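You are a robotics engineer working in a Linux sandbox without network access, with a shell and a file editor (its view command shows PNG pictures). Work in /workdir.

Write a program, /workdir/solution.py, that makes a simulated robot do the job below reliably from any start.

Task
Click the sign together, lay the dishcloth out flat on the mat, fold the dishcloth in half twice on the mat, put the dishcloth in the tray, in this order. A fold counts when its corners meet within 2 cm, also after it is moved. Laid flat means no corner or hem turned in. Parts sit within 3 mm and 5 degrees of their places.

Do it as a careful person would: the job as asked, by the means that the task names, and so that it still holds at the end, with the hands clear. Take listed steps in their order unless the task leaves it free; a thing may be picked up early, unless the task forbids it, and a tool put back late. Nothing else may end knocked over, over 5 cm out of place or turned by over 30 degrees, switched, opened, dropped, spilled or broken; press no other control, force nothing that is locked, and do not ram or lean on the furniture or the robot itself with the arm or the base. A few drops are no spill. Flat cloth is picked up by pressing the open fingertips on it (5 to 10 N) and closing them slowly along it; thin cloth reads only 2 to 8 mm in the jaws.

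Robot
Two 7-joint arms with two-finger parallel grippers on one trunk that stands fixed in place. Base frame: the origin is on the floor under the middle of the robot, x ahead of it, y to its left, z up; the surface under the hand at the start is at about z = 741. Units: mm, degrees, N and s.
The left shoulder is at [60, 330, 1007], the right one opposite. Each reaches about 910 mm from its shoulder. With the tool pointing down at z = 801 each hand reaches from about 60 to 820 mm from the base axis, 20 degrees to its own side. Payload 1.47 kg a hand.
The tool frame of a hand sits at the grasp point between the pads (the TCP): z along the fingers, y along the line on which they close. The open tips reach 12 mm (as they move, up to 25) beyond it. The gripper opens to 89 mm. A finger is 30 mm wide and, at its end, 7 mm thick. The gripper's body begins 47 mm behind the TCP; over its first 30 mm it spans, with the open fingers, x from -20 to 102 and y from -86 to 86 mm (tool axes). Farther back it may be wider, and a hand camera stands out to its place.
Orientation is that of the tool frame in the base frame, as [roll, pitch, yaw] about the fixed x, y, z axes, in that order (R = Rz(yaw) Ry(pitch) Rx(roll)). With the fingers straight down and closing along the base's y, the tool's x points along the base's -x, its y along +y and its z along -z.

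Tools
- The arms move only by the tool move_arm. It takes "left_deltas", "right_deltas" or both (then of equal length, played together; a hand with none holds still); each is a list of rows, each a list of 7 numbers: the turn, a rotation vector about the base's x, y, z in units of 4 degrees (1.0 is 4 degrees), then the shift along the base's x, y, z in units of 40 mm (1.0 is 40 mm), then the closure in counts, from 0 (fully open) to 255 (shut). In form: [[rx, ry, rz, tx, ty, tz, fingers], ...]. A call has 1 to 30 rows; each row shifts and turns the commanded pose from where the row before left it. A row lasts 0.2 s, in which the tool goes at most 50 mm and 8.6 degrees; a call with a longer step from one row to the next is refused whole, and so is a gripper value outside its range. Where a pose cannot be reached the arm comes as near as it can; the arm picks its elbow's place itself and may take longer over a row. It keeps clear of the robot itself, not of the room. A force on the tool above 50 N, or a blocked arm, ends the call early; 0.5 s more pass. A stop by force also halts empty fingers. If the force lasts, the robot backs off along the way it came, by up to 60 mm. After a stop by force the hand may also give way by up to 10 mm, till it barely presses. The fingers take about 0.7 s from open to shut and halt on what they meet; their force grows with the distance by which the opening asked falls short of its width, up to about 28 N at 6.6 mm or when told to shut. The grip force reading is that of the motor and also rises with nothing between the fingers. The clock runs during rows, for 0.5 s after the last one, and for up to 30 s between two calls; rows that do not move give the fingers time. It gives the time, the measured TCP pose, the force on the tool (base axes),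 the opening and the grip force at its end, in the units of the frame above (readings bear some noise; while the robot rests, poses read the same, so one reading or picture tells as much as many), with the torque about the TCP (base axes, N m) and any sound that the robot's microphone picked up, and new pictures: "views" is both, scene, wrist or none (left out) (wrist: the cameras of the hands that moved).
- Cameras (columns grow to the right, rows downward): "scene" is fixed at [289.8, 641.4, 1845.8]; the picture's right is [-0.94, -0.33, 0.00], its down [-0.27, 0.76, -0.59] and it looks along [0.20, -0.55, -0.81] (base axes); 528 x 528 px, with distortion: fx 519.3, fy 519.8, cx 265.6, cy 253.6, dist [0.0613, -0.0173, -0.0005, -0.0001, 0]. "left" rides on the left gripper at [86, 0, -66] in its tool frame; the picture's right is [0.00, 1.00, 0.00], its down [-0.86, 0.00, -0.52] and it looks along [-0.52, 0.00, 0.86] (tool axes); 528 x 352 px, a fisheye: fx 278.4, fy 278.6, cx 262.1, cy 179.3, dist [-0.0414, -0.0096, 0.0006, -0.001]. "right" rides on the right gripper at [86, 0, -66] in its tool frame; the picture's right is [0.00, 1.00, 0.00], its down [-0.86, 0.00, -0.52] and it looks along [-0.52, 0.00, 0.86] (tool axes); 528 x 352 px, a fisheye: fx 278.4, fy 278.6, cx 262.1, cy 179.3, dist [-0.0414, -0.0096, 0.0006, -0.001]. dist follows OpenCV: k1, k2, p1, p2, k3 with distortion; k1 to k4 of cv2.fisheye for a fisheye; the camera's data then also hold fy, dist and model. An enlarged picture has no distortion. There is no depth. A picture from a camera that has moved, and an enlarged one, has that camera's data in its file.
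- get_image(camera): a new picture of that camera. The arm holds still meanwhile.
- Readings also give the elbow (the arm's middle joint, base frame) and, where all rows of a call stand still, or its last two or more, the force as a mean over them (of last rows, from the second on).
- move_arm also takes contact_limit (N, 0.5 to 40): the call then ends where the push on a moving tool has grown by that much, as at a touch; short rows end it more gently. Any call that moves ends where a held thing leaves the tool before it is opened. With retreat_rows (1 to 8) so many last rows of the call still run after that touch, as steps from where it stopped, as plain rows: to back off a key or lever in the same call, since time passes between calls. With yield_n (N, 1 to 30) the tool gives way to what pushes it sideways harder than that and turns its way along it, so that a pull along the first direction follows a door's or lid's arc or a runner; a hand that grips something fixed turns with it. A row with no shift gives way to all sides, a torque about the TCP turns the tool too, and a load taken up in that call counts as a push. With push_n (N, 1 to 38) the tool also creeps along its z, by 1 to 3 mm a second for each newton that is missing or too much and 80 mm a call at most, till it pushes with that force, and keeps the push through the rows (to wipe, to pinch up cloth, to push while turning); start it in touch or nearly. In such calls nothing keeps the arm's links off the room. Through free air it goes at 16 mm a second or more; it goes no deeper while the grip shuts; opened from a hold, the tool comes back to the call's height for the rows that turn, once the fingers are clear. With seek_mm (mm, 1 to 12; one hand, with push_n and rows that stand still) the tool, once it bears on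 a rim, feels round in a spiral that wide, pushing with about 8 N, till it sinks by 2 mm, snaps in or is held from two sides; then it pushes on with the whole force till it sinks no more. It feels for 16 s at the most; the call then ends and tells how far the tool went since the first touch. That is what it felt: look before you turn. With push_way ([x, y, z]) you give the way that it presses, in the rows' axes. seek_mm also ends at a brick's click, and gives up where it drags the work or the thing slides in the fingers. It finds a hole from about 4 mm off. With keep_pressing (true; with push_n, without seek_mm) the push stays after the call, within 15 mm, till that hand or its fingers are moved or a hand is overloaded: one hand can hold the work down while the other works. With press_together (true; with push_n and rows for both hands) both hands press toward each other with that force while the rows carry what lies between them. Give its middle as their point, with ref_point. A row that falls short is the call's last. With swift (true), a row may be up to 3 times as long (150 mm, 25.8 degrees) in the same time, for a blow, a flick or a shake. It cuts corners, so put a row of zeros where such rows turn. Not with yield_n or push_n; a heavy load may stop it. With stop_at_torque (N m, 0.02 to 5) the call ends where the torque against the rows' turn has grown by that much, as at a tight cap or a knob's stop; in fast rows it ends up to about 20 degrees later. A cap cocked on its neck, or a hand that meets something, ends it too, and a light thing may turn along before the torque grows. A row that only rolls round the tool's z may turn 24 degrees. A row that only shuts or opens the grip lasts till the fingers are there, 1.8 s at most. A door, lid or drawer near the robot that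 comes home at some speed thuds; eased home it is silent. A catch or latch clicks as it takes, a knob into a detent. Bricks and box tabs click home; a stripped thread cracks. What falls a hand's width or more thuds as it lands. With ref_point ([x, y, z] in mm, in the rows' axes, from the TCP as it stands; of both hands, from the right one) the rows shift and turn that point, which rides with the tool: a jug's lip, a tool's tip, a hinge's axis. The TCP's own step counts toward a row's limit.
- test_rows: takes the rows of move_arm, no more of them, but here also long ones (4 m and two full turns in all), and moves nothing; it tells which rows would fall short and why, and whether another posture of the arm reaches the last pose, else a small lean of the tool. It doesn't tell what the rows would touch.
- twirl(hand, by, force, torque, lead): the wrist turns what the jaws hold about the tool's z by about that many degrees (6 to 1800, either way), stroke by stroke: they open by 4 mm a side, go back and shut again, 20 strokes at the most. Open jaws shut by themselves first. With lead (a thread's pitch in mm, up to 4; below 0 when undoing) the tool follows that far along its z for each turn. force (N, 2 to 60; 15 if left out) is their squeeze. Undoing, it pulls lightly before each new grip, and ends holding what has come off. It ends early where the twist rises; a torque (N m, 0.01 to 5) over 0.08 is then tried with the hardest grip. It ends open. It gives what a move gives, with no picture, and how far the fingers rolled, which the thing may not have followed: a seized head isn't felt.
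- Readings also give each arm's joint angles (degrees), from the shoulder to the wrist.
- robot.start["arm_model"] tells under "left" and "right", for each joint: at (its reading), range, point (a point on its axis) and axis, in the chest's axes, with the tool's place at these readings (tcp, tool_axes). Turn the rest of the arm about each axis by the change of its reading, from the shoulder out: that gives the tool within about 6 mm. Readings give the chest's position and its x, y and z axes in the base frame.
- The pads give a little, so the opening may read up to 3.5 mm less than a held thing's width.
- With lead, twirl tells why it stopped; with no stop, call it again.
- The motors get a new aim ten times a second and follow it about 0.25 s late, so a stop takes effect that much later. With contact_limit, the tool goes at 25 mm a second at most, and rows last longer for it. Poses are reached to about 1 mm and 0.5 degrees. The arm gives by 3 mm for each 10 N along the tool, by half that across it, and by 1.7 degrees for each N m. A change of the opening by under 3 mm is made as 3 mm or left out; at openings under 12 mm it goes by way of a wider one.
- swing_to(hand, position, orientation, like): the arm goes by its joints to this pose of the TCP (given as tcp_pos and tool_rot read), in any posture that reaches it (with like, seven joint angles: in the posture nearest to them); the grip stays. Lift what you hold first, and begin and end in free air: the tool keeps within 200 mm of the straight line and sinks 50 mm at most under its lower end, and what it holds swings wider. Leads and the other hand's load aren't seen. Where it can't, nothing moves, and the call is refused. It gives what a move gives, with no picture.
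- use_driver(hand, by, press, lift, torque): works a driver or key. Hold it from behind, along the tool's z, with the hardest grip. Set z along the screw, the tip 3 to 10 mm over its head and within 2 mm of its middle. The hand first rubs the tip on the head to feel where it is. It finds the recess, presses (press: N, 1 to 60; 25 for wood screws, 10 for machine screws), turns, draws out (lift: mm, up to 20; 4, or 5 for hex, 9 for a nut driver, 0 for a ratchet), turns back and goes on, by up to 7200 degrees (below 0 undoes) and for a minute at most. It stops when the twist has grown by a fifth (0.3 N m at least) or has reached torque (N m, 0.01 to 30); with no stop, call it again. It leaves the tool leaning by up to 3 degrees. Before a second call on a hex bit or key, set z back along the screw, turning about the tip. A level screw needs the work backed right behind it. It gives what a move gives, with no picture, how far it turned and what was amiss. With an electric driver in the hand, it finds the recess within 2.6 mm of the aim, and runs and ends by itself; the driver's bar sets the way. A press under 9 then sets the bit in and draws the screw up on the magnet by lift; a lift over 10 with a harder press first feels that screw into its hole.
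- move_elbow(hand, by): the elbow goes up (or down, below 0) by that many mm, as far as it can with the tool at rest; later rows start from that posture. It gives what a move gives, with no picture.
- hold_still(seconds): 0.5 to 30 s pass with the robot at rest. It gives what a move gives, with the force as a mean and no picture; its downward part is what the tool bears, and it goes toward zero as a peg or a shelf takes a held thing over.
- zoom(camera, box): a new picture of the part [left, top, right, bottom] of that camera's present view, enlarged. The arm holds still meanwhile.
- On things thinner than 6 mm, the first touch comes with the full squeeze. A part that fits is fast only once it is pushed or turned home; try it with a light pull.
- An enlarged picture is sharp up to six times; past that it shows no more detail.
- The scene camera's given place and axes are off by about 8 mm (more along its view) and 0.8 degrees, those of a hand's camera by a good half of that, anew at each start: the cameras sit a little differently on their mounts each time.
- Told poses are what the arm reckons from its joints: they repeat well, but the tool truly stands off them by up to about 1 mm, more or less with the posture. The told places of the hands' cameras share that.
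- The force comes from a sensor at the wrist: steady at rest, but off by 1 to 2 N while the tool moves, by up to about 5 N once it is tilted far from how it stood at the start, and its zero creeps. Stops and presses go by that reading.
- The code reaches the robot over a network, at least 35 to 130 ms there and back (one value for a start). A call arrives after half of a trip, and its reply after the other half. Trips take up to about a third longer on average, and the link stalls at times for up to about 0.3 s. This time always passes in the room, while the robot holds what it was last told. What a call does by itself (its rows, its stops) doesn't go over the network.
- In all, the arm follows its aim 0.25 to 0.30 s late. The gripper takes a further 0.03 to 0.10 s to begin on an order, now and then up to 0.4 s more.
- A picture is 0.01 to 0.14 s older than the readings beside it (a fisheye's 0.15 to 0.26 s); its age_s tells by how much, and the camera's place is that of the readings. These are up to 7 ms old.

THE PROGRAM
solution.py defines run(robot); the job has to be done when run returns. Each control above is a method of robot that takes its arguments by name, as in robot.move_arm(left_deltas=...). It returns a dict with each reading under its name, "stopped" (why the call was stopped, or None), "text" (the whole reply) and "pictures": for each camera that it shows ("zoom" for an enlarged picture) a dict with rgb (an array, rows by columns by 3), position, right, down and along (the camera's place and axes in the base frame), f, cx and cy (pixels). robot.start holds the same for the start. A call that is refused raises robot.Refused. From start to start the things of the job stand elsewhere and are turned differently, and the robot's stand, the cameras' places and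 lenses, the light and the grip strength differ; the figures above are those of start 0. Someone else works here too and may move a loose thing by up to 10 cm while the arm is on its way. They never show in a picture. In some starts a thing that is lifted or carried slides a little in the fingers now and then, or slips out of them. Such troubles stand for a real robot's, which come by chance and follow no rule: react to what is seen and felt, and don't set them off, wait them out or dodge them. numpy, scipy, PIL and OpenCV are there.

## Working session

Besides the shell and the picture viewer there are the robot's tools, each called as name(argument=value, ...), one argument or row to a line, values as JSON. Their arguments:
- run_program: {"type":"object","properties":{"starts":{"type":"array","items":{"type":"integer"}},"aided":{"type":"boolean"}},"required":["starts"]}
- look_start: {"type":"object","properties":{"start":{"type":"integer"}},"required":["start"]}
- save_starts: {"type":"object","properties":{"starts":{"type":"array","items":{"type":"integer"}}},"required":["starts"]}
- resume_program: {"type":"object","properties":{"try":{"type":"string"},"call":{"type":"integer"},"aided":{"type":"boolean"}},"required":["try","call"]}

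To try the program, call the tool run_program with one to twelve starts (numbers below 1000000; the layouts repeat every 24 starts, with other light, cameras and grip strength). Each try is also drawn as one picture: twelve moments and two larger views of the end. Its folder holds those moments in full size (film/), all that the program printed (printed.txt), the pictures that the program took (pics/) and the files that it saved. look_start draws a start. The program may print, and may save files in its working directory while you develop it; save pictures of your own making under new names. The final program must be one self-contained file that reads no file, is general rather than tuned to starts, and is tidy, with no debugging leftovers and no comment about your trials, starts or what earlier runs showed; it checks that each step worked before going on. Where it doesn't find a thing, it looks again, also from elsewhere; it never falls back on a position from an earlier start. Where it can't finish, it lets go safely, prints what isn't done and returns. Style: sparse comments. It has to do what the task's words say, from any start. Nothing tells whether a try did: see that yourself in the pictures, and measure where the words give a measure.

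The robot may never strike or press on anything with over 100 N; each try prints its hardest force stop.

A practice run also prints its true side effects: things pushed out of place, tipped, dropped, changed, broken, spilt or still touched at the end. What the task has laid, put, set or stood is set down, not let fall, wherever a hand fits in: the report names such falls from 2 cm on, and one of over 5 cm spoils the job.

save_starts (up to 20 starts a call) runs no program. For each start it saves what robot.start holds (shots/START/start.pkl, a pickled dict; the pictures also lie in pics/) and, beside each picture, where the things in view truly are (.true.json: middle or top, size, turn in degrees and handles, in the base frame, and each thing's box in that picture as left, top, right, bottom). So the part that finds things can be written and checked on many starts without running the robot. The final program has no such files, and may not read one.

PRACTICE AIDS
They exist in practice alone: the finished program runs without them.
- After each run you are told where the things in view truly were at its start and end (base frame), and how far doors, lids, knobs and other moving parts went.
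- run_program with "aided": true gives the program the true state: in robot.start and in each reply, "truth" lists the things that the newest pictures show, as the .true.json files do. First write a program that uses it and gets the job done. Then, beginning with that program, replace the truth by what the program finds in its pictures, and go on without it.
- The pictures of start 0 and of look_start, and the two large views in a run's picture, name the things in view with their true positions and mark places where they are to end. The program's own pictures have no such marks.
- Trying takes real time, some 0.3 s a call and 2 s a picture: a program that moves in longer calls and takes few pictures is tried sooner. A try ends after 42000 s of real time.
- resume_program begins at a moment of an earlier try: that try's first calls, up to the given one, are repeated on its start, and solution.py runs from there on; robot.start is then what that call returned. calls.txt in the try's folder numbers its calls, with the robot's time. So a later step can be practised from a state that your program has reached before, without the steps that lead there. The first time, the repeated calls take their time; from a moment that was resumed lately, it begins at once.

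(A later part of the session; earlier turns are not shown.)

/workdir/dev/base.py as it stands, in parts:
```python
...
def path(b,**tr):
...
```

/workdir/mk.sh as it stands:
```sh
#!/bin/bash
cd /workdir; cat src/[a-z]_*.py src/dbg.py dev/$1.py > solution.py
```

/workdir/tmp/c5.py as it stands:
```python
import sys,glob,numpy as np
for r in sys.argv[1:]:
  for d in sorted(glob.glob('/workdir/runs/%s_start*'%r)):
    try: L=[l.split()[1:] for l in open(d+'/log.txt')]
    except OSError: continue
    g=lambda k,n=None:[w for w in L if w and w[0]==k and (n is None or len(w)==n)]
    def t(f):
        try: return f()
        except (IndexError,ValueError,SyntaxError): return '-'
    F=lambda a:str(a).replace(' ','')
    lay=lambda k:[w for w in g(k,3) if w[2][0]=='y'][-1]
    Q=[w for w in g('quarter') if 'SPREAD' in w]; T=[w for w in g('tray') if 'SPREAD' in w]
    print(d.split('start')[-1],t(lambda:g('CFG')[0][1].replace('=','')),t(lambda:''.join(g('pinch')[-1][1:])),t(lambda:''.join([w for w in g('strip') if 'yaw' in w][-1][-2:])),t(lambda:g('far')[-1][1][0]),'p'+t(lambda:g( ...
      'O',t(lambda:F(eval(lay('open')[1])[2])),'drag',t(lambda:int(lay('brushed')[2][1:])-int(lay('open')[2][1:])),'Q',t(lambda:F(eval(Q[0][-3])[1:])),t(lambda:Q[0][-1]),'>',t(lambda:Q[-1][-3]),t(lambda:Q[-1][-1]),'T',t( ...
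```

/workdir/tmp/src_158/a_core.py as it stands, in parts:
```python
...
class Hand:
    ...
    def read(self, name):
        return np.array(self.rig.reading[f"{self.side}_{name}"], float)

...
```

run_program(
  starts=[72,74,75,76,77,78,79,80,83,85,86,95],
  aided=true,
)

```text
start 72: the program ran to its end; ended at 383 s after 210 calls; force stops 0; side effects: none; picture: runs/159_start72/film.png
truly, at the start (base frame, mm): card frame middle [678.0, -317.0, 769.0], turned -164.0 degrees; offer card middle [693.0, 149.0, 778.0], turned -87.0 degrees; header clip middle [689.0, 272.0, 755.0], turned 82.0 degrees; sign post middle [685.0, -209.0, 749.0], turned 176.0 degrees; sign post middle [670.0, -111.0, 749.0], turned 98.0 degrees; dishcloth middle [458.0, 253.0, 739.0], its own corners [[316.0, 462.0, 741.0], [273.0, 199.0, 674.0], [592.0, 52.0, 742.0], [691.0, 315.0, 741.0]], 100% lying open; mat top [490.0, -100.0, 741.0], turned -90.0 degrees; show tray top [545.0, -543.0, 744.0], turned -80.0 degrees
truly, at the end (base frame, mm): card frame middle [678.0, -317.0, 769.0], turned -164.0 degrees; offer card middle [693.0, 149.0, 778.0], turned -87.0 degrees; header clip middle [689.0, 272.0, 755.0], turned 82.0 degrees; sign post middle [685.0, -209.0, 749.0], turned 176.0 degrees; sign post middle [670.0, -111.0, 749.0], turned 98.0 degrees; dishcloth middle [558.0, -526.0, 750.0], its own corners [[610.0, -428.0, 756.0], [592.0, -424.0, 764.0], [596.0, -419.0, 767.0], [600.0, -423.0, 759.0]], 27% lying open; mat top [490.0, -100.0, 741.0], turned -90.0 degrees; show tray top [545.0, -543.0, 744.0], turned -80.0 degrees; tray middle [545.0, -543.0, 771.0], turned -80.0 degrees

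start 74: the program ran to its end; ended at 349 s after 198 calls; force stops 0; side effects: none; picture: runs/159_start74/film.png
truly, at the start (base frame, mm): card frame middle [746.0, -218.0, 768.0], turned 42.0 degrees; offer card middle [724.0, 163.0, 778.0], turned -62.0 degrees; header clip middle [749.0, 254.0, 755.0], turned -138.0 degrees; sign post middle [667.0, -189.0, 749.0], turned -68.0 degrees; dishcloth middle [449.0, 237.0, 739.0], its own corners [[273.0, 397.0, 711.0], [276.0, 119.0, 690.0], [634.0, 90.0, 742.0], [655.0, 361.0, 741.0]], 95% lying open; mat top [490.0, -100.0, 741.0], turned -90.0 degrees; show tray top [610.0, -449.0, 744.0], turned -94.0 degrees; card block middle [723.0, 162.0, 750.0], turned -62.0 degrees; sign foot middle [715.0, 0.0, 752.0], turned -90.0 degrees
truly, at the end (base frame, mm): card frame middle [746.0, -218.0, 768.0], turned 42.0 degrees; offer card middle [724.0, 163.0, 778.0], turned -62.0 degrees; header clip middle [749.0, 254.0, 755.0], turned -138.0 degrees; sign post middle [613.0, 201.0, 749.0], turned 124.0 degrees; sign post middle [667.0, -189.0, 749.0], turned -68.0 degrees; dishcloth middle [539.0, -435.0, 751.0], its own corners [[600.0, -338.0, 762.0], [594.0, -338.0, 759.0], [594.0, -338.0, 757.0], [596.0, -342.0, 750.0]], 25% lying open; mat top [490.0, -100.0, 741.0], turned -90.0 degrees; show tray top [610.0, -449.0, 744.0], turned -94.0 degrees; tray middle [610.0, -449.0, 771.0], turned -94.0 degrees

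start 75: the program ran to its end; ended at 398 s after 218 calls; force stops 0; side effects: none; picture: runs/159_start75/film.png
truly, at the start (base frame, mm): card frame middle [620.0, -316.0, 769.0], turned -156.0 degrees; offer card middle [679.0, 106.0, 778.0], turned -88.0 degrees; header clip middle [637.0, 122.0, 755.0], turned -90.0 degrees; sign post middle [657.0, -143.0, 749.0], turned 165.0 degrees; sign post middle [663.0, -226.0, 749.0], turned -94.0 degrees; dishcloth middle [408.0, 213.0, 740.0], its own corners [[218.0, 345.0, 702.0], [217.0, 64.0, 725.0], [614.0, 87.0, 741.0], [593.0, 368.0, 741.0]], 100% lying open; mat top [440.0, -150.0, 741.0], turned -90.0 degrees; show tray top [544.0, -545.0, 744.0], turned -101.0 degrees; card block middle [677.0, 106.0, 750.0], turned -88.0 degrees; sign foot middle [665.0, -50.0, 752.0], turned -90.0 degrees; leaflet middle [838.0, -18.0, 873.0], turned -98.0 degrees
truly, at the end (base frame, mm): card frame middle [620.0, -316.0, 769.0], turned -156.0 degrees; offer card middle [679.0, 106.0, 778.0], turned -88.0 degrees; header clip middle [637.0, 122.0, 755.0], turned -90.0 degrees; sign post middle [657.0, -143.0, 749.0], turned 165.0 degrees; sign post middle [663.0, -226.0, 749.0], turned -94.0 degrees; dishcloth middle [469.0, -520.0, 751.0], its own corners [[536.0, -439.0, 755.0], [522.0, -429.0, 763.0], [534.0, -429.0, 764.0], [535.0, -430.0, 760.0]], 26% lying open; mat top [440.0, -150.0, 741.0], turned -90.0 degrees; show tray top [544.0, -545.0, 744.0], turned -101.0 degrees; tray middle [544.0, -545.0, 771.0], turned -101.0 degrees

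start 76: the program ran to its end; ended at 501 s after 277 calls; force stops 0; side effects: none; picture: runs/159_start76/film.png
truly, at the start (base frame, mm): card frame middle [619.0, -209.0, 769.0], turned 18.0 degrees; offer card middle [644.0, 78.0, 778.0], turned -92.0 degrees; header clip middle [706.0, 148.0, 755.0], turned 96.0 degrees; sign post middle [659.0, -328.0, 749.0], turned 115.0 degrees; sign post middle [742.0, -320.0, 749.0], turned -153.0 degrees; dishcloth middle [402.0, 270.0, 739.0], its own corners [[249.0, 472.0, 741.0], [223.0, 204.0, 671.0], [547.0, 77.0, 742.0], [631.0, 345.0, 741.0]], 100% lying open; mat top [440.0, -150.0, 741.0], turned -90.0 degrees; show tray top [490.0, -585.0, 744.0], turned -92.0 degrees
truly, at the end (base frame, mm): card frame middle [619.0, -209.0, 769.0], turned 18.0 degrees; offer card middle [644.0, 78.0, 778.0], turned -92.0 degrees; header clip middle [706.0, 148.0, 755.0], turned 96.0 degrees; sign post middle [659.0, -328.0, 749.0], turned 115.0 degrees; sign post middle [742.0, -320.0, 749.0], turned -153.0 degrees; dishcloth middle [436.0, -574.0, 750.0], its own corners [[538.0, -513.0, 745.0], [510.0, -480.0, 751.0], [498.0, -481.0, 746.0], [501.0, -487.0, 745.0]], 29% lying open; mat top [440.0, -150.0, 741.0], turned -90.0 degrees; show tray top [490.0, -585.0, 744.0], turned -92.0 degrees; tray middle [490.0, -585.0, 771.0], turned -92.0 degrees
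Trying again: not all layers of the cloth were taken.

start 77: the program ran to its end; ended at 359 s after 205 calls; force stops 0; side effects: none; picture: runs/159_start77/film.png
truly, at the start (base frame, mm): card frame middle [683.0, -55.0, 768.0], turned -178.0 degrees; offer card middle [697.0, 162.0, 778.0], turned -103.0 degrees; header clip middle [634.0, 251.0, 755.0], turned 95.0 degrees; sign post middle [738.0, -223.0, 749.0], turned 125.0 degrees; sign post middle [677.0, -166.0, 749.0], turned -86.0 degrees; dishcloth middle [400.0, 307.0, 739.0], its own corners [[221.0, 406.0, 675.0], [227.0, 132.0, 738.0], [622.0, 213.0, 741.0], [561.0, 488.0, 741.0]], 100% lying open; mat top [440.0, -50.0, 741.0], turned -90.0 degrees; show tray top [524.0, -487.0, 744.0], turned -81.0 degrees; sign foot middle [665.0, 50.0, 752.0], turned -90.0 degrees; card block middle [696.0, 162.0, 750.0], turned -103.0 degrees; tray middle [524.0, -487.0, 771.0], turned -81.0 degrees
truly, at the end (base frame, mm): card frame middle [683.0, -55.0, 768.0], turned -178.0 degrees; offer card middle [697.0, 162.0, 778.0], turned -103.0 degrees; header clip middle [634.0, 251.0, 755.0], turned 95.0 degrees; sign post middle [738.0, -223.0, 749.0], turned 125.0 degrees; sign post middle [677.0, -166.0, 749.0], turned -86.0 degrees; dishcloth middle [508.0, -477.0, 750.0], its own corners [[563.0, -375.0, 753.0], [545.0, -372.0, 763.0], [546.0, -371.0, 762.0], [548.0, -373.0, 757.0]], 27% lying open; mat top [440.0, -50.0, 741.0], turned -90.0 degrees; show tray top [524.0, -487.0, 744.0], turned -81.0 degrees; tray middle [524.0, -487.0, 771.0], turned -81.0 degrees

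start 78: the program ran to its end; ended at 413 s after 225 calls; force stops 0; side effects: none; picture: runs/159_start78/film.png
truly, at the start (base frame, mm): card frame middle [730.0, -184.0, 768.0], turned 11.0 degrees; offer card middle [705.0, 273.0, 778.0], turned -88.0 degrees; header clip middle [632.0, 271.0, 755.0], turned 58.0 degrees; sign post middle [732.0, 163.0, 749.0], turned -108.0 degrees; sign post middle [698.0, 32.0, 749.0], turned -12.0 degrees; dishcloth middle [421.0, 375.0, 740.0], its own corners [[241.0, 553.0, 741.0], [213.0, 275.0, 709.0], [593.0, 205.0, 742.0], [638.0, 483.0, 741.0]], 100% lying open; mat top [440.0, 50.0, 741.0], turned -90.0 degrees; show tray top [475.0, -394.0, 744.0], turned -90.0 degrees; tray middle [475.0, -394.0, 771.0], turned -90.0 degrees; sign foot middle [665.0, 150.0, 752.0], turned -90.0 degrees; card block middle [703.0, 273.0, 750.0], turned -88.0 degrees
truly, at the end (base frame, mm): card frame middle [730.0, -184.0, 768.0], turned 11.0 degrees; offer card middle [705.0, 273.0, 778.0], turned -88.0 degrees; header clip middle [632.0, 271.0, 755.0], turned 58.0 degrees; sign post middle [732.0, 163.0, 749.0], turned -108.0 degrees; sign post middle [698.0, 32.0, 749.0], turned -12.0 degrees; dishcloth middle [451.0, -383.0, 750.0], its own corners [[513.0, -290.0, 756.0], [513.0, -288.0, 754.0], [516.0, -286.0, 753.0], [516.0, -291.0, 746.0]], 26% lying open; mat top [440.0, 50.0, 741.0], turned -90.0 degrees; show tray top [475.0, -394.0, 744.0], turned -90.0 degrees; tray middle [475.0, -394.0, 771.0], turned -90.0 degrees

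start 79: the program ran to its end; ended at 432 s after 231 calls; force stops 0; side effects: none; picture: runs/159_start79/film.png
truly, at the start (base frame, mm): card frame middle [712.0, -244.0, 768.0], turned 175.0 degrees; offer card middle [581.0, 219.0, 778.0], turned -60.0 degrees; header clip middle [592.0, 334.0, 755.0], turned -137.0 degrees; sign post middle [651.0, -147.0, 749.0], turned -98.0 degrees; sign post middle [597.0, -94.0, 749.0], turned 95.0 degrees; dishcloth middle [361.0, 337.0, 739.0], its own corners [[212.0, 542.0, 741.0], [173.0, 276.0, 679.0], [502.0, 141.0, 742.0], [592.0, 407.0, 741.0]], 100% lying open; mat top [390.0, -50.0, 741.0], turned -90.0 degrees; show tray top [499.0, -434.0, 744.0], turned -95.0 degrees; card block middle [579.0, 218.0, 750.0], turned -60.0 degrees; sign foot middle [615.0, 50.0, 752.0], turned -90.0 degrees; leaflet middle [812.0, 90.0, 873.0], turned -90.0 degrees
truly, at the end (base frame, mm): card frame middle [712.0, -244.0, 768.0], turned 175.0 degrees; offer card middle [581.0, 219.0, 778.0], turned -60.0 degrees; header clip middle [521.0, 324.0, 755.0], turned -164.0 degrees; sign post middle [651.0, -147.0, 749.0], turned -98.0 degrees; sign post middle [597.0, -94.0, 749.0], turned 95.0 degrees; dishcloth middle [425.0, -416.0, 750.0], its own corners [[492.0, -325.0, 759.0], [473.0, -319.0, 765.0], [481.0, -320.0, 763.0], [485.0, -322.0, 759.0]], 26% lying open; mat top [390.0, -50.0, 741.0], turned -90.0 degrees; show tray top [499.0, -434.0, 744.0], turned -95.0 degrees; tray middle [499.0, -434.0, 771.0], turned -95.0 degrees

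start 80: the program ran to its end; ended at 410 s after 219 calls; force stops 0; side effects: none; picture: runs/159_start80/film.png
truly, at the start (base frame, mm): card frame middle [684.0, -127.0, 768.0], turned -114.0 degrees; offer card middle [679.0, 257.0, 778.0], turned -88.0 degrees; header clip middle [702.0, 403.0, 755.0], turned 6.0 degrees; sign post middle [610.0, 261.0, 749.0], turned -27.0 degrees; sign post middle [803.0, -183.0, 749.0], turned 130.0 degrees; dishcloth middle [409.0, 314.0, 740.0], its own corners [[273.0, 526.0, 741.0], [222.0, 265.0, 677.0], [545.0, 121.0, 742.0], [633.0, 347.0, 741.0]], 97% lying open; mat top [440.0, 0.0, 741.0], turned -90.0 degrees; show tray top [522.0, -421.0, 744.0], turned -87.0 degrees; card block middle [677.0, 256.0, 750.0], turned -88.0 degrees; sign foot middle [665.0, 100.0, 752.0], turned -90.0 degrees; tray middle [522.0, -421.0, 771.0], turned -87.0 degrees
truly, at the end (base frame, mm): card frame middle [684.0, -127.0, 768.0], turned -114.0 degrees; offer card middle [679.0, 257.0, 778.0], turned -88.0 degrees; header clip middle [702.0, 403.0, 755.0], turned 6.0 degrees; sign post middle [610.0, 261.0, 749.0], turned -27.0 degrees; sign post middle [803.0, -183.0, 749.0], turned 130.0 degrees; dishcloth middle [471.0, -408.0, 750.0], its own corners [[536.0, -316.0, 762.0], [536.0, -318.0, 754.0], [532.0, -309.0, 759.0], [535.0, -313.0, 753.0]], 26% lying open; mat top [440.0, 0.0, 741.0], turned -90.0 degrees; show tray top [522.0, -421.0, 744.0], turned -87.0 degrees; tray middle [522.0, -421.0, 771.0], turned -87.0 degrees

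start 83: the program ran to its end; ended at 394 s after 219 calls; force stops 0; side effects: none; picture: runs/159_start83/film.png
truly, at the start (base frame, mm): card frame middle [715.0, -44.0, 768.0], turned 104.0 degrees; offer card middle [625.0, 317.0, 778.0], turned -119.0 degrees; header clip middle [758.0, 407.0, 755.0], turned -20.0 degrees; sign post middle [694.0, -169.0, 749.0], turned -71.0 degrees; sign post middle [615.0, 53.0, 750.0], turned -17.0 degrees; dishcloth middle [400.0, 460.0, 739.0], its own corners [[233.0, 651.0, 740.0], [225.0, 379.0, 673.0], [556.0, 276.0, 742.0], [623.0, 549.0, 741.0]], 99% lying open; mat top [440.0, 50.0, 741.0], turned -90.0 degrees; show tray top [565.0, -367.0, 744.0], turned -94.0 degrees; card block middle [623.0, 318.0, 750.0], turned -119.0 degrees; tray middle [565.0, -367.0, 771.0], turned -94.0 degrees; sign foot middle [665.0, 150.0, 752.0], turned -90.0 degrees
truly, at the end (base frame, mm): card frame middle [715.0, -44.0, 768.0], turned 104.0 degrees; offer card middle [625.0, 317.0, 778.0], turned -119.0 degrees; header clip middle [758.0, 407.0, 755.0], turned -20.0 degrees; sign post middle [694.0, -169.0, 749.0], turned -71.0 degrees; sign post middle [615.0, 53.0, 750.0], turned -18.0 degrees; dishcloth middle [490.0, -352.0, 751.0], its own corners [[550.0, -261.0, 759.0], [546.0, -257.0, 761.0], [545.0, -255.0, 762.0], [541.0, -255.0, 759.0]], 27% lying open; mat top [440.0, 50.0, 741.0], turned -90.0 degrees; show tray top [565.0, -367.0, 744.0], turned -94.0 degrees; tray middle [565.0, -367.0, 772.0], turned -94.0 degrees; stock carton middle [870.0, -470.0, 795.0], turned -90.0 degrees

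start 85: the program ran to its end; ended at 375 s after 197 calls; force stops 0; side effects: none; picture: runs/159_start85/film.png
truly, at the start (base frame, mm): card frame middle [709.0, -202.0, 768.0], turned -128.0 degrees; offer card middle [615.0, 223.0, 778.0], turned -64.0 degrees; header clip middle [547.0, 405.0, 755.0], turned 57.0 degrees; sign post middle [599.0, -66.0, 775.0], turned -109.0 degrees; sign post middle [591.0, -142.0, 749.0], turned -141.0 degrees; dishcloth middle [373.0, 349.0, 742.0], its own corners [[222.0, 549.0, 741.0], [165.0, 282.0, 697.0], [521.0, 160.0, 742.0], [585.0, 426.0, 751.0]], 100% lying open; mat top [390.0, -50.0, 741.0], turned -90.0 degrees; show tray top [501.0, -437.0, 744.0], turned -84.0 degrees; card block middle [613.0, 223.0, 750.0], turned -64.0 degrees; sign foot middle [615.0, 50.0, 752.0], turned -90.0 degrees; tray middle [501.0, -437.0, 771.0], turned -84.0 degrees; leaflet middle [774.0, 87.0, 873.0], turned -91.0 degrees
truly, at the end (base frame, mm): card frame middle [709.0, -202.0, 768.0], turned -128.0 degrees; offer card middle [615.0, 223.0, 778.0], turned -64.0 degrees; header clip middle [547.0, 405.0, 755.0], turned 57.0 degrees; sign post middle [599.0, -66.0, 775.0], turned -109.0 degrees; sign post middle [591.0, -142.0, 749.0], turned -141.0 degrees; dishcloth middle [437.0, -430.0, 750.0], its own corners [[492.0, -332.0, 762.0], [485.0, -331.0, 757.0], [489.0, -328.0, 757.0], [491.0, -329.0, 754.0]], 26% lying open; mat top [390.0, -50.0, 741.0], turned -90.0 degrees; show tray top [501.0, -437.0, 744.0], turned -84.0 degrees; tray middle [501.0, -437.0, 771.0], turned -84.0 degrees

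start 86: the program ran to its end; ended at 403 s after 222 calls; force stops 0; side effects: none; picture: runs/159_start86/film.png
truly, at the start (base frame, mm): card frame middle [751.0, -263.0, 768.0], turned -141.0 degrees; offer card middle [763.0, 161.0, 778.0], turned -71.0 degrees; header clip middle [779.0, 326.0, 755.0], turned -79.0 degrees; sign post middle [690.0, 205.0, 749.0], turned -34.0 degrees; sign post middle [721.0, -60.0, 749.0], turned 54.0 degrees; dishcloth middle [510.0, 308.0, 739.0], its own corners [[378.0, 523.0, 741.0], [322.0, 264.0, 675.0], [637.0, 106.0, 742.0], [741.0, 358.0, 741.0]], 100% lying open; mat top [540.0, -50.0, 741.0], turned -90.0 degrees; show tray top [629.0, -493.0, 744.0], turned -84.0 degrees
truly, at the end (base frame, mm): card frame middle [751.0, -263.0, 768.0], turned -141.0 degrees; offer card middle [763.0, 161.0, 778.0], turned -71.0 degrees; header clip middle [779.0, 326.0, 755.0], turned -79.0 degrees; sign post middle [690.0, 205.0, 749.0], turned -34.0 degrees; sign post middle [721.0, -60.0, 749.0], turned 54.0 degrees; dishcloth middle [560.0, -486.0, 751.0], its own corners [[620.0, -391.0, 754.0], [618.0, -390.0, 754.0], [619.0, -386.0, 753.0], [618.0, -390.0, 748.0]], 26% lying open; mat top [540.0, -50.0, 741.0], turned -90.0 degrees; show tray top [629.0, -493.0, 744.0], turned -84.0 degrees; tray middle [629.0, -493.0, 771.0], turned -84.0 degrees

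start 95: the program ran to its end; ended at 398 s after 219 calls; force stops 0; side effects: none; picture: runs/159_start95/film.png
truly, at the start (base frame, mm): card frame middle [769.0, -265.0, 768.0], turned -172.0 degrees; offer card middle [757.0, 193.0, 778.0], turned -61.0 degrees; header clip middle [639.0, 404.0, 755.0], turned -21.0 degrees; sign post middle [698.0, -104.0, 749.0], turned 169.0 degrees; sign post middle [768.0, 85.0, 749.0], turned 62.0 degrees; dishcloth middle [460.0, 263.0, 740.0], its own corners [[267.0, 393.0, 703.0], [269.0, 113.0, 731.0], [666.0, 141.0, 741.0], [633.0, 399.0, 772.0]], 100% lying open; mat top [490.0, -50.0, 741.0], turned -90.0 degrees; show tray top [537.0, -486.0, 744.0], turned -103.0 degrees; tray middle [537.0, -486.0, 771.0], turned -103.0 degrees; card block middle [756.0, 192.0, 750.0], turned -61.0 degrees; sign foot middle [715.0, 50.0, 752.0], turned -90.0 degrees
truly, at the end (base frame, mm): card frame middle [769.0, -265.0, 768.0], turned -172.0 degrees; offer card middle [757.0, 193.0, 778.0], turned -61.0 degrees; header clip middle [639.0, 404.0, 755.0], turned -21.0 degrees; sign post middle [698.0, -104.0, 749.0], turned 169.0 degrees; sign post middle [768.0, 85.0, 749.0], turned 62.0 degrees; dishcloth middle [463.0, -460.0, 751.0], its own corners [[535.0, -374.0, 765.0], [528.0, -371.0, 762.0], [533.0, -371.0, 761.0], [535.0, -375.0, 754.0]], 26% lying open; mat top [490.0, -50.0, 741.0], turned -90.0 degrees; show tray top [537.0, -486.0, 744.0], turned -103.0 degrees; tray middle [537.0, -486.0, 771.0], turned -103.0 degrees
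```

```bash
cd /workdir; python3 tmp/c5.py 159 | cut -c1-250; for d in runs/159_start*; do echo "${d#*start} $(grep -E ' open m| draw \(| slide \[' $d/log.txt | sed -E 's/.*open m([0-9.]+) a([0-9.]+) yaw (-?[0-9]+) at (\[[^]]*\]) warp ([0-9]+) err ([0-9]+) w (.*)/\1:w\5e\6\7/; s/.*draw \((.), (.)\).*/D\1\2/; s/.*slide .*,.*\[(-?[0-9]+),.*/S\1/' | tr '\n' ' ')"; done; grep -E " (open|draw|slide) " runs/159_start76/log.txt | cut -c1-150
```

```text
72 - [2.4,2.4] [6,-9][5,-13] r p0 sc 8/6 4/3 O [13,-9,15] drag 4 Q [[9,-7,2],[12,-7,10]] 17 > [[5,-8,-1],[9,-6,2],[12,-6,9]] 16 T [[-3,-5,-8],[5,-4,-3],[-12,-12,-11]] 20 m0.94
74 - [3.2,3.2] [1,-1][1,-3] r p62 sc 7/6 4/4 O [6,2,14] drag 1 Q [[4,11,-1],[4,8,9]] 14 > [[1,-2,-2],[4,9,0],[-1,5,9]] 13 T [[-1,-4,-7],[0,0,2],[-6,-1,5]] 13 m0.85
75 - [2.3,2.3] [-1,-3][1,-9] r p24 sc 8/6 7/4 O [13,-8,15] drag 3 Q [[10,-2,1],[13,-2,10]] 18 > [[-1,-3,-2],[9,-2,1],[11,-2,8]] 16 T [[-1,-1,-4],[12,0,-1],[-2,-10,-9]] 19 m0.92
76 - [2.3,2.3] [-5,-5][5,-10] r p0 sc 8/7 2/2 4/3 O [-2,0,13] drag 0 Q [[-7,0,1],[-3,1,10]] 12 > [[-5,-4,-1],[-7,1,1],[-19,-15,7]] 25 T [[-3,-6,-1],[-12,2,5],[-42,-29,-1]] 51 m0.94
77 - [2.4,2.4] [-1,0][4,-5] r p0 sc 7/5 4/3 O [4,-11,17] drag 0 Q [[3,1,2],[3,-5,11]] 13 > [[-1,-1,-1],[3,1,2],[1,-6,10]] 12 T [[-2,-2,-5],[1,-1,1],[-16,-8,-9]] 21 m0.91
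78 - [5.2,2.4] [-1,-7][5,-9] l p0 sc 7/6 4/4 O [7,-9,17] drag 21 Q [[1,-1,2],[7,-4,15]] 18 > [[0,-7,-1],[2,-1,2],[6,-4,9]] 12 T [[0,-5,-7],[3,-2,1],[3,-4,3]] 10 m0.87
79 - [2.4,2.4] [-2,-2][5,-6] r p26 sc 8/7 6/4 O [11,-11,20] drag 0 Q [[8,4,2],[12,2,14]] 21 > [[-2,-2,-1],[7,3,2],[-2,-2,9]] 12 T [[-4,-2,-4],[8,1,2],[-11,-5,-4]] 21 m0.92
80 - [2.4,2.4] [0,-5][3,-3] r p0 sc 6/6 4/4 O [-1,-10,15] drag 3 Q [[-1,0,1],[4,6,9]] 16 > [[1,-4,-2],[-2,1,1],[-2,3,9]] 13 T [[-3,-4,-6],[-4,-9,-5],[-4,-7,3]] 11 m0.88
83 - [2.5,2.5] [18,-4][4,-11] l p0 sc 7/6 6/3 O [3,-3,13] drag 33 Q [[-1,1,2],[2,-3,12]] 18 > [[17,-2,0],[-2,1,1],[2,-2,8]] 19 T [[4,0,-3],[-1,-2,-1],[-4,-6,-3]] 11 m0.89
85 - [2.3,2.3] [-2,-2][5,-5] r p17 sc 9/6 4/4 O [11,-7,16] drag 1 Q [[5,4,2],[14,12,10]] 23 > [[-2,-2,-1],[4,4,1],[-1,4,8]] 11 T [[-2,-1,-3],[4,-2,0],[-2,-4,5]] 9 m0.88
86 - [2.5,2.5] [4,-5][4,-2] r p1 sc 7/4 4/4 O [22,-8,10] drag 0 Q [[4,5,0],[15,10,5]] 20 > [[4,-5,-2],[4,5,0],[4,3,5]] 11 T [[1,-4,-5],[1,-4,1],[-1,-5,1]] 6 m0.88
95 - [2.5,2.5] [-1,-4][4,-6] r p4 sc 8/6 3/3 O [11,-12,19] drag 5 Q [[8,2,2],[11,0,11]] 17 > [[-1,-4,-1],[8,2,2],[10,-1,10]] 16 T [[-2,-4,-7],[5,0,1],[-2,-3,4]] 11 m0.86
72 0.65:w4e149[282,284] S5 0.72:w45e21[264,275] D10 0.91:w10e3[284,280] D23 0.93:w2e3[283,281] 
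74 0.61:w3e131[282,280] S-15 0.87:w16e9[279,273] D10 0.92:w4e6[280,279] 
75 0.62:w4e124[282,279] S-35 0.83:w21e14[281,261] D10 0.93:w4e6[279,280] 
76 0.63:w3e151[282,285] S5 0.76:w37e37[246,242] D10 0.86:w23e15[287,244] D12 0.92:w5e5[285,275] 
77 0.62:w5e141[282,282] S-55 0.89:w10e5[287,279] D10 0.93:w2e6[283,279] 
78 0.58:w5e148[282,282] S5 0.84:w23e4[284,279] D10 0.93:w4e3[284,281] 
79 0.67:w3e142[282,285] S5 0.76:w26e8[286,240] D10 0.84:w24e10[283,244] D12 0.92:w3e4[284,279] 
80 0.65:w4e145[282,278] S5 0.85:w24e5[285,234] D23 0.91:w6e4[282,274] D10 0.93:w5e5[283,278] 
83 0.61:w3e150[282,285] S5 0.67:w58e21[262,271] D10 0.91:w5e4[283,279] 
85 0.68:w8e128[296,278] S-15 0.90:w4e3[281,276] D10 0.93:w3e5[282,277] 
86 0.65:w6e150[293,281] S-1 0.83:w17e11[282,256] D23 0.88:w8e3[270,275] D10 0.93:w6e1[283,277] 
95 0.58:w3e152[282,281] S-15 0.87:w17e8[282,275] D10 0.93:w4e5[279,278] 
#44 open [[-206,349,-158],[-195,611,-80],[106,493,0],[23,224,1]]
#44 open m0.63 a0.65 yaw -17 at [-124,416] warp 3 err 151 w [282,285]
#44 draw up 125 124
#44 slide [(8.1, '[166,-99,28]'), (12.4, '[5,-105,24]')]
#65 open [[49,-201,1],[-212,-99,-1],[-87,241,1],[150,172,1]]
#65 open m0.76 a0.86 yaw 70 at [-8,28] warp 37 err 37 w [246,242]
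#65 draw (1, 0) [[5,-89],[25,6],[-33,53],[-92,-33]] twist [-25, -14, 0, -13] [0.2, 0.0]
#87 open [[-145,-186,1],[-110,215,1],[122,203,1],[137,-194,1]]
#87 open m0.86 a0.93 yaw 86 at [6,10] warp 23 err 15 w [287,244]
#87 draw (1, 2) [[0,-29],[0,-29],[0,29],[0,29]] twist [0, 0, 0, 0] [0.4, 8.3]
#110 open [[-150,-184,1],[-138,213,1],[133,208,1],[131,-186,1]]
#110 open m0.92 a0.96 yaw 88 at [0,16] warp 5 err 5 w [285,275]
#159 open [[-5,-4,-1],[-7,1,1],[-2,0,13]] y199
```

```bash
cd /workdir; cat > tmp/c6.py <<'P'
import glob,re,sys,numpy as np
for r in sys.argv[1:]:
  for d in sorted(glob.glob('/workdir/runs/%s_start*'%r)):
    L=open(d+'/log.txt').read()
    if ' tray m' not in L: continue
    q=re.findall(r'quarter m\S+ a\S+ yaw (\S+) (\S+) SPREAD (\d+)',L)[-1]; t=re.findall(r'tray m.*yaw (\S+) (\S+) SPREAD (\d+)',L)[-1]
    s=re.findall(r' s (\[\[\S+)',L)[-1]; c=re.findall(r' c (\[\[\S+)',L); way=re.findall(r'way (\S+) (\[.*\]) heading (\S+)',L)[-1]
    sc=re.findall(r'scoop (\S+) (\S+)\n',L); cfg=re.findall(r'CFG (.*)',L)
    f=lambda x:str((np.array(eval(x))[2]-np.array(eval(x))[1]).tolist()).replace(' ','')
    g=lambda x:str((np.array(eval(x))[1]).tolist()).replace(' ','')
    w=np.array(re.findall(r'-?[\d.]+',way[1]),float)
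    print(d.split('/')[-1].replace('start',''),*cfg,'/'.join(sc[-1]),'yaw',q[0],way[2],'lean %.0f'%np.degrees(np.arccos(-w[2])),'c3-c2',f(q[1]),f(s),f(c[-1]) if c else '',f(t[1]),'c2',g(q[1]),g(t[1]),q[2],'>',t[2])
P
python3 tmp/c6.py 156 157 158 159
```

```text
156_72 H=110,Hs=125 6.5/3.1 yaw 105 -81 lean 11 c3-c2 [-1,-5,9] [-2,-7,10] [-6,-8,2] [-6,-7,2] c2 [6,1,1] [6,-1,1] 13 > 10
156_75 H=110,Hs=125 3.6/3.3 yaw 96 -87 lean 11 c3-c2 [-2,0,8] [-3,-1,8] [-4,0,4] [-4,1,4] c2 [5,0,2] [5,1,1] 13 > 13
156_76 H=110,Hs=125 6.3/3.3 yaw 90 -93 lean 11 c3-c2 [-2,-2,6] [-3,-4,7] [-5,-3,2] [-5,-4,2] c2 [2,7,2] [2,2,4] 10 > 9
156_77 H=110,Hs=125 4.1/3.1 yaw 104 -81 lean 11 c3-c2 [-1,3,5] [-4,-3,7] [-10,-4,-2] [-10,-5,-2] c2 [1,-4,1] [1,-4,-1] 9 > 13
156_78 H=100,Hs=135,ln=-18 6.4/3.2 yaw 94 -90 lean 11 c3-c2 [5,-1,6] [4,-3,6] [-1,-2,0] [-2,-2,0] c2 [2,-2,1] [2,-2,1] 10 > 7
156_79 H=100,Hs=135,ln=-18 6.9/3.3 yaw 96 -86 lean 11 c3-c2 [1,-7,9] [-1,-6,9] [-7,-3,0] [-8,-4,-1] c2 [4,-1,2] [4,0,1] 15 > 9
156_80 H=100,Hs=135,ln=-18 3.6/3.6 yaw 98 -88 lean 11 c3-c2 [0,3,9] [-2,1,9] [-3,1,5] [-3,1,6] c2 [3,-3,2] [2,-5,-1] 13 > 10
156_82 H=100,Hs=135,ln=-18 3.9/3.6 yaw 96 -88 lean 11 c3-c2 [-2,-1,4] [-4,-3,5] [-8,-5,-4] [-8,-4,-4] c2 [4,3,1] [7,0,2] 10 > 12
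156_85 H=80,Hs=80 3.2/3.2 yaw 102 -84 lean 11 c3-c2 [2,-5,4] [1,-5,5] [-8,-3,-6] [-8,-3,-6] c2 [5,0,2] [4,1,4] 11 > 11
156_86 H=80,Hs=80 3.1/2.8 yaw 100 -84 lean 11 c3-c2 [5,-1,5] [2,-4,6] [-10,-11,1] [-15,4,1] c2 [4,-2,1] [-1,-5,2] 11 > 16
156_94 H=80,Hs=80 8.6/3.9 yaw 94 -87 lean 11 c3-c2 [3,3,8] [-3,-4,9] [-4,-2,9] [-1,-5,9] c2 [17,15,0] [2,20,0] 31 > 24
156_95 H=80,Hs=80 6.5/3.1 yaw 88 -95 lean 11 c3-c2 [4,-1,7] [1,-4,8] [-4,-1,-1] [-3,-2,0] c2 [5,-3,2] [5,2,2] 14 > 12
157_146 4.1/3.1 yaw 98 -84 lean 11 c3-c2 [1,-8,9] [-3,-14,7] [-8,-9,-1] [-9,-9,-1] c2 [17,3,2] [16,2,0] 21 > 18
157_148 3.6/3.6 yaw 94 -93 lean 11 c3-c2 [-4,1,7] [-5,-2,8] [-7,-2,1] [-7,-1,1] c2 [3,5,0] [-3,1,3] 12 > 14
157_156 4.5/3.9 yaw 92 -92 lean 11 c3-c2 [0,0,10] [0,-2,10] [-3,-7,8] [-3,-8,9] c2 [5,2,0] [5,-2,1] 13 > 17
157_163 3.1/3.1 yaw 90 -93 lean 11 c3-c2 [2,1,7] [2,0,7] [-2,1,4] [-2,1,4] c2 [3,-3,2] [2,-1,1] 12 > 11
157_164 3.1/3.1 yaw 92 -90 lean 11 c3-c2 [2,-2,9] [-1,-5,9] [-3,-2,11] [-3,-3,11] c2 [8,1,1] [7,2,2] 15 > 17
157_165 3.2/3.2 yaw 98 -86 lean 11 c3-c2 [-2,5,6] [-5,-2,7] [-7,-2,2] [-7,-1,2] c2 [1,-4,2] [3,-2,0] 10 > 7
157_166 3.6/3.6 yaw 96 -88 lean 11 c3-c2 [1,2,9] [1,-3,10] [-5,-5,1] [-5,-4,1] c2 [2,-4,2] [5,0,1] 13 > 9
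157_167 4.1/4.1 yaw 90 -95 lean 11 c3-c2 [0,3,8] [0,2,8] [-2,1,5] [-2,1,5] c2 [6,-2,1] [7,-2,-2] 13 > 11
157_169 6.5/3.1 yaw 92 -92 lean 11 c3-c2 [5,-1,7] [1,-3,7] [-2,-2,0] [-3,-2,0] c2 [3,-2,2] [4,-1,1] 13 > 11
157_171 4.0/4.0 yaw 96 -87 lean 11 c3-c2 [-2,1,7] [-3,0,7] [-3,0,4] [-3,1,4] c2 [5,2,2] [5,-2,0] 12 > 7
158_146 6.1/3.1 yaw 98 -84 lean 11 c3-c2 [0,-6,9] [-1,-8,9] [-4,-5,2] [-5,-6,0] c2 [13,-1,2] [11,3,0] 19 > 16
158_168 6.4/3.2 yaw 105 -81 lean 11 c3-c2 [2,-1,10] [-1,-6,10] [-4,-7,7] [-4,-8,7] c2 [4,2,1] [1,-1,1] 14 > 14
158_170 6.1/3.2 yaw 100 -84 lean 11 c3-c2 [-7,-4,7] [-8,-6,7] [-12,-6,-1] [-13,-5,-1] c2 [8,-2,1] [9,-2,0] 11 > 14
158_172 3.3/3.3 yaw 92 -92 lean 11 c3-c2 [1,-2,8] [0,-4,8] [0,1,2] [-1,-1,2] c2 [3,0,2] [4,-3,0] 12 > 8
158_173 3.6/3.6 yaw 105 -81 lean 11 c3-c2 [-3,2,7] [-2,-1,7] [-5,-4,3] [-5,-3,3] c2 [3,1,1] [2,-2,1] 10 > 8
158_174 7.5/3.1 yaw 94 -90 lean 11 c3-c2 [5,0,8] [3,-2,9] [-3,-2,2] [-3,-3,2] c2 [0,-5,1] [1,-4,0] 12 > 10
158_176 7.2/3.2 yaw 100 -88 lean 11 c3-c2 [-2,0,9] [-4,-4,10] [-5,-4,5] [-6,-3,5] c2 [2,-1,2] [2,-2,1] 12 > 12
158_177 3.2/2.8 yaw 100 -85 lean 11 c3-c2 [-2,-6,7] [-3,-8,7] [-8,-5,0] [-7,-4,0] c2 [4,0,2] [4,-4,-1] 11 > 9
158_178 3.3/3.3 yaw 96 -88 lean 11 c3-c2 [0,4,6] [-1,3,7] [-3,3,3] [-2,4,3] c2 [1,-6,1] [-4,-12,2] 9 > 13
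158_179 5.6/3.6 yaw 102 -84 lean 11 c3-c2 [1,-37,4] [-11,-24,2] [-8,-8,-10] [-10,-5,-10] c2 [-4,17,0] [-9,7,17] 37 > 27
158_180 3.2/3.2 yaw 92 -92 lean 11 c3-c2 [-1,2,7] [-2,-1,7] [-7,-4,-1] [-7,-4,-1] c2 [3,-3,2] [3,-1,1] 11 > 8
159_72 3.7/3.1 yaw 102 -81 lean 11 c3-c2 [3,0,7] [0,-2,7] [-17,-8,-8] [-17,-8,-8] c2 [9,-6,2] [5,-4,-3] 16 > 20
159_74 3.7/3.7 yaw 105 -85 lean 11 c3-c2 [-5,-4,9] [-6,-5,9] [-6,-2,4] [-6,-1,3] c2 [4,9,0] [0,0,2] 13 > 13
159_75 6.9/4.0 yaw 96 -87 lean 11 c3-c2 [2,0,7] [-2,-8,9] [-14,-12,-8] [-14,-10,-8] c2 [9,-2,1] [12,0,-1] 16 > 19
159_76 3.6/3.3 yaw 92 -93 lean 11 c3-c2 [-12,-16,6] [-21,-23,-2] [-27,-34,-5] [-30,-31,-6] c2 [-7,1,1] [-12,2,5] 25 > 51
159_77 3.7/3.1 yaw 102 -81 lean 11 c3-c2 [-2,-7,8] [-3,-7,8] [-16,-6,-10] [-17,-7,-10] c2 [3,1,2] [1,-1,1] 12 > 21
159_78 4.1/3.6 yaw 96 -90 lean 11 c3-c2 [4,-3,7] [3,-5,7] [0,-2,1] [0,-2,2] c2 [2,-1,2] [3,-2,1] 12 > 10
159_79 6.3/3.9 yaw 96 -86 lean 11 c3-c2 [-9,-5,7] [-11,-7,8] [-18,-8,-6] [-19,-6,-6] c2 [7,3,2] [8,1,2] 12 > 21
159_80 4.0/3.6 yaw 98 -88 lean 11 c3-c2 [0,2,8] [0,1,10] [0,2,8] [0,2,8] c2 [-2,1,1] [-4,-9,-5] 13 > 11
159_83 5.9/2.8 yaw 100 -84 lean 11 c3-c2 [4,-3,7] [1,-9,9] [-4,-5,-2] [-3,-4,-2] c2 [-2,1,1] [-1,-2,-1] 19 > 11
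159_85 4.0/4.0 yaw 100 -84 lean 11 c3-c2 [-5,0,7] [-7,-1,7] [-6,-1,5] [-6,-2,5] c2 [4,4,1] [4,-2,0] 11 > 9
159_86 4.0/4.0 yaw 102 -84 lean 11 c3-c2 [0,-2,5] [1,-2,5] [-2,-1,0] [-2,-1,0] c2 [4,5,0] [1,-4,1] 11 > 6
159_95 3.1/3.1 yaw 90 -95 lean 11 c3-c2 [2,-3,8] [-1,-5,9] [-7,-3,3] [-7,-3,3] c2 [8,2,2] [5,0,1] 16 > 11
```

```bash
cd /workdir && tail -22 runs/159_start76/log.txt | cut -c1-170; for d in runs/15[0-9]_start*; do python3 - $d <<'P'
import sys,re
L=open(sys.argv[1]+'/log.txt').read() if __import__('os').path.exists(sys.argv[1]+'/log.txt') else ''
if 'quarter m' in L:
    seg=L[L.index('quarter m'):]; sc=re.findall(r'scoop (\S+) (\S+)\n',seg)
    if len(sc)>1: print(sys.argv[1],sc,re.findall(r'SPREAD (\d+)',seg),re.findall(r'CFG (.*)',L),re.findall(r'miss (\S+) roll (\S+)',seg))
P
done; ls runs/159_start76/pics/*zoom.png
```

```text
#178 quarter [[72,195,1],[67,199,2],[74,200,3],[70,200,12]]
#178 quarter m0.91 a0.98 yaw 96 [[-5,-5,-1],[-7,0,1],[-3,1,10]] SPREAD 12
#202 quarter [[73,195,1],[67,199,2],[74,200,3],[72,200,11]]
#202 quarter m0.92 a0.99 yaw 96 [[-6,-5,-1],[-7,0,1],[-5,0,9]] SPREAD 11
#202 way 15.3 [ 0.01  0.21 -0.98] heading -93
#207 miss -8.0 roll 4.87 [ 467.1 -140.1  767.1] [-5.  -2.  11.8]
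#208 miss -2.6 roll 4.47 [ 467.5 -139.   767.2] [-3.  -0.6 10.4]
#210 scoop 2.3 2.0
#212 FAILED not all layers of the cloth were taken < scoop put_away into_tray persist do_cloth
#216 tray sure 0.83 [ 484. -584.  740.] -3.0
#227 quarter [[70,212,1],[65,216,2],[72,217,3],[84,203,11]]
#227 quarter m0.92 a1.01 yaw 92 [[-5,-4,-1],[-7,1,1],[-18,-14,9]] SPREAD 25
#255 quarter [[70,212,1],[65,216,2],[72,217,3],[85,202,9]]
#255 quarter m0.92 a1.01 yaw 92 [[-5,-4,-1],[-7,1,1],[-19,-15,7]] SPREAD 25
#255 way 15.3 [ 0.01  0.21 -0.98] heading -93
#260 miss -2.2 roll 4.53 [ 466.  -122.5  767. ] [-3.  -1.6 10.1]
#262 scoop 3.6 3.3
#263 s [[-5,-4,-1],[-7,1,1],[-28,-22,-1]] y219
#267 c [[-3,-6,-1],[-12,0,4],[-39,-34,-1]] y-333
#275 tray sure 0.61 [ 486. -584.  740.] -3.0
#276 tray [[63,-339,4],[60,-333,5],[72,-332,10],[100,-365,4]]
#276 tray m0.94 a1.08 yaw 86 [[-3,-6,-1],[-12,2,5],[-42,-29,-1]] SPREAD 51
runs/152_start75 [('3.3', '2.6'), ('6.9', '4.0')] ['16', '10', '10', '10', '14'] ['so=18'] [('1.2', '4.87'), ('-3.9', '4.53')]
runs/152_start77 [('6.5', '2.0'), ('3.7', '2.4'), ('3.7', '3.1')] ['13', '8', '14', '14', '13', '13', '20'] ['so=18'] [('0.8', '4.87'), ('-4.7', '4.53'), ('-4.4', '4.30'), ('2.6', '4.08'), ('0.7', '4.23')]
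runs/152_start79 [('6.0', '2.4'), ('6.9', '3.3')] ['18', '14', '15', '13', '14'] ['so=18'] [('-5.6', '4.87'), ('-5.9', '4.59'), ('-3.1', '4.29'), ('-4.8', '4.53'), ('-4.8', '4.29'), ('0.4', '4.05')]
runs/152_start80 [('6.0', '2.4'), ('3.6', '3.2')] ['20', '10', '12', '12', '14'] ['so=9'] [('-3.3', '4.87'), ('-3.7', '4.53')]
runs/152_start85 [('3.2', '2.3'), ('3.2', '2.9')] ['20', '14', '14', '14', '16'] ['so=18'] [('-3.3', '4.87'), ('-2.8', '4.53')]
runs/153_start75 [('2.6', '2.3'), ('6.3', '3.6')] ['17', '15', '16', '14', '18'] ['so=4,cq=(82,30,-25)'] [('-4.1', '4.87'), ('-4.0', '4.66'), ('-4.2', '4.46'), ('6.9', '4.26'), ('8.0', '4.60'), ('-1.1', '4.53')]
runs/153_start76 [('2.3', '2.3'), ('7.3', '3.3')] ['14', '7', '12', '8', '12'] ['so=4,cq=(82,30,-25)'] [('-10.3', '4.87'), ('-2.4', '4.35'), ('-9.9', '4.53'), ('-0.1', '4.04')]
runs/153_start78 [('2.8', '2.4'), ('3.2', '2.8')] ['17', '12', '12', '11', '12'] ['so=4,cq=(82,)'] [('0.7', '4.87'), ('-5.5', '4.53'), ('-7.2', '4.26'), ('-2.5', '3.90')]
runs/153_start80 [('2.4', '2.4'), ('6.0', '3.2')] ['17', '12', '14', '14', '34'] ['so=4,cq=(82,30,-25)'] [('-5.5', '4.87'), ('-5.7', '4.59'), ('2.7', '4.31'), ('-1.2', '4.53')]
runs/153_start94 [('6.6', '2.3'), ('8.6', '3.1')] ['16', '15', '15', '15', '20'] ['so=4,cq=(82,)'] [('8.5', '4.87'), ('-0.2', '5.29'), ('-1.1', '4.53')]
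runs/153_start95 [('2.8', '2.5'), ('6.5', '2.5'), ('7.8', '2.8')] ['19', '11', '12', '11', '11', '10', '27'] ['so=4,cq=(82,)'] [('-4.3', '4.87'), ('-4.3', '4.65'), ('1.9', '4.44'), ('-1.7', '4.53'), ('-2.2', '4.23')]
runs/159_start76 [('2.3', '2.0'), ('3.6', '3.3')] ['12', '11', '25', '25', '51'] [] [('-8.0', '4.87'), ('-2.6', '4.47'), ('-2.2', '4.53')]
runs/159_start76/pics/211_zoom.png
runs/159_start76/pics/264_zoom.png
runs/159_start76/pics/315_zoom.png
```

```bash
cd /workdir; rm -rf tmp/src_160; cp -r src tmp/src_160; ./mk.sh e70
```

```text
(no output)
```

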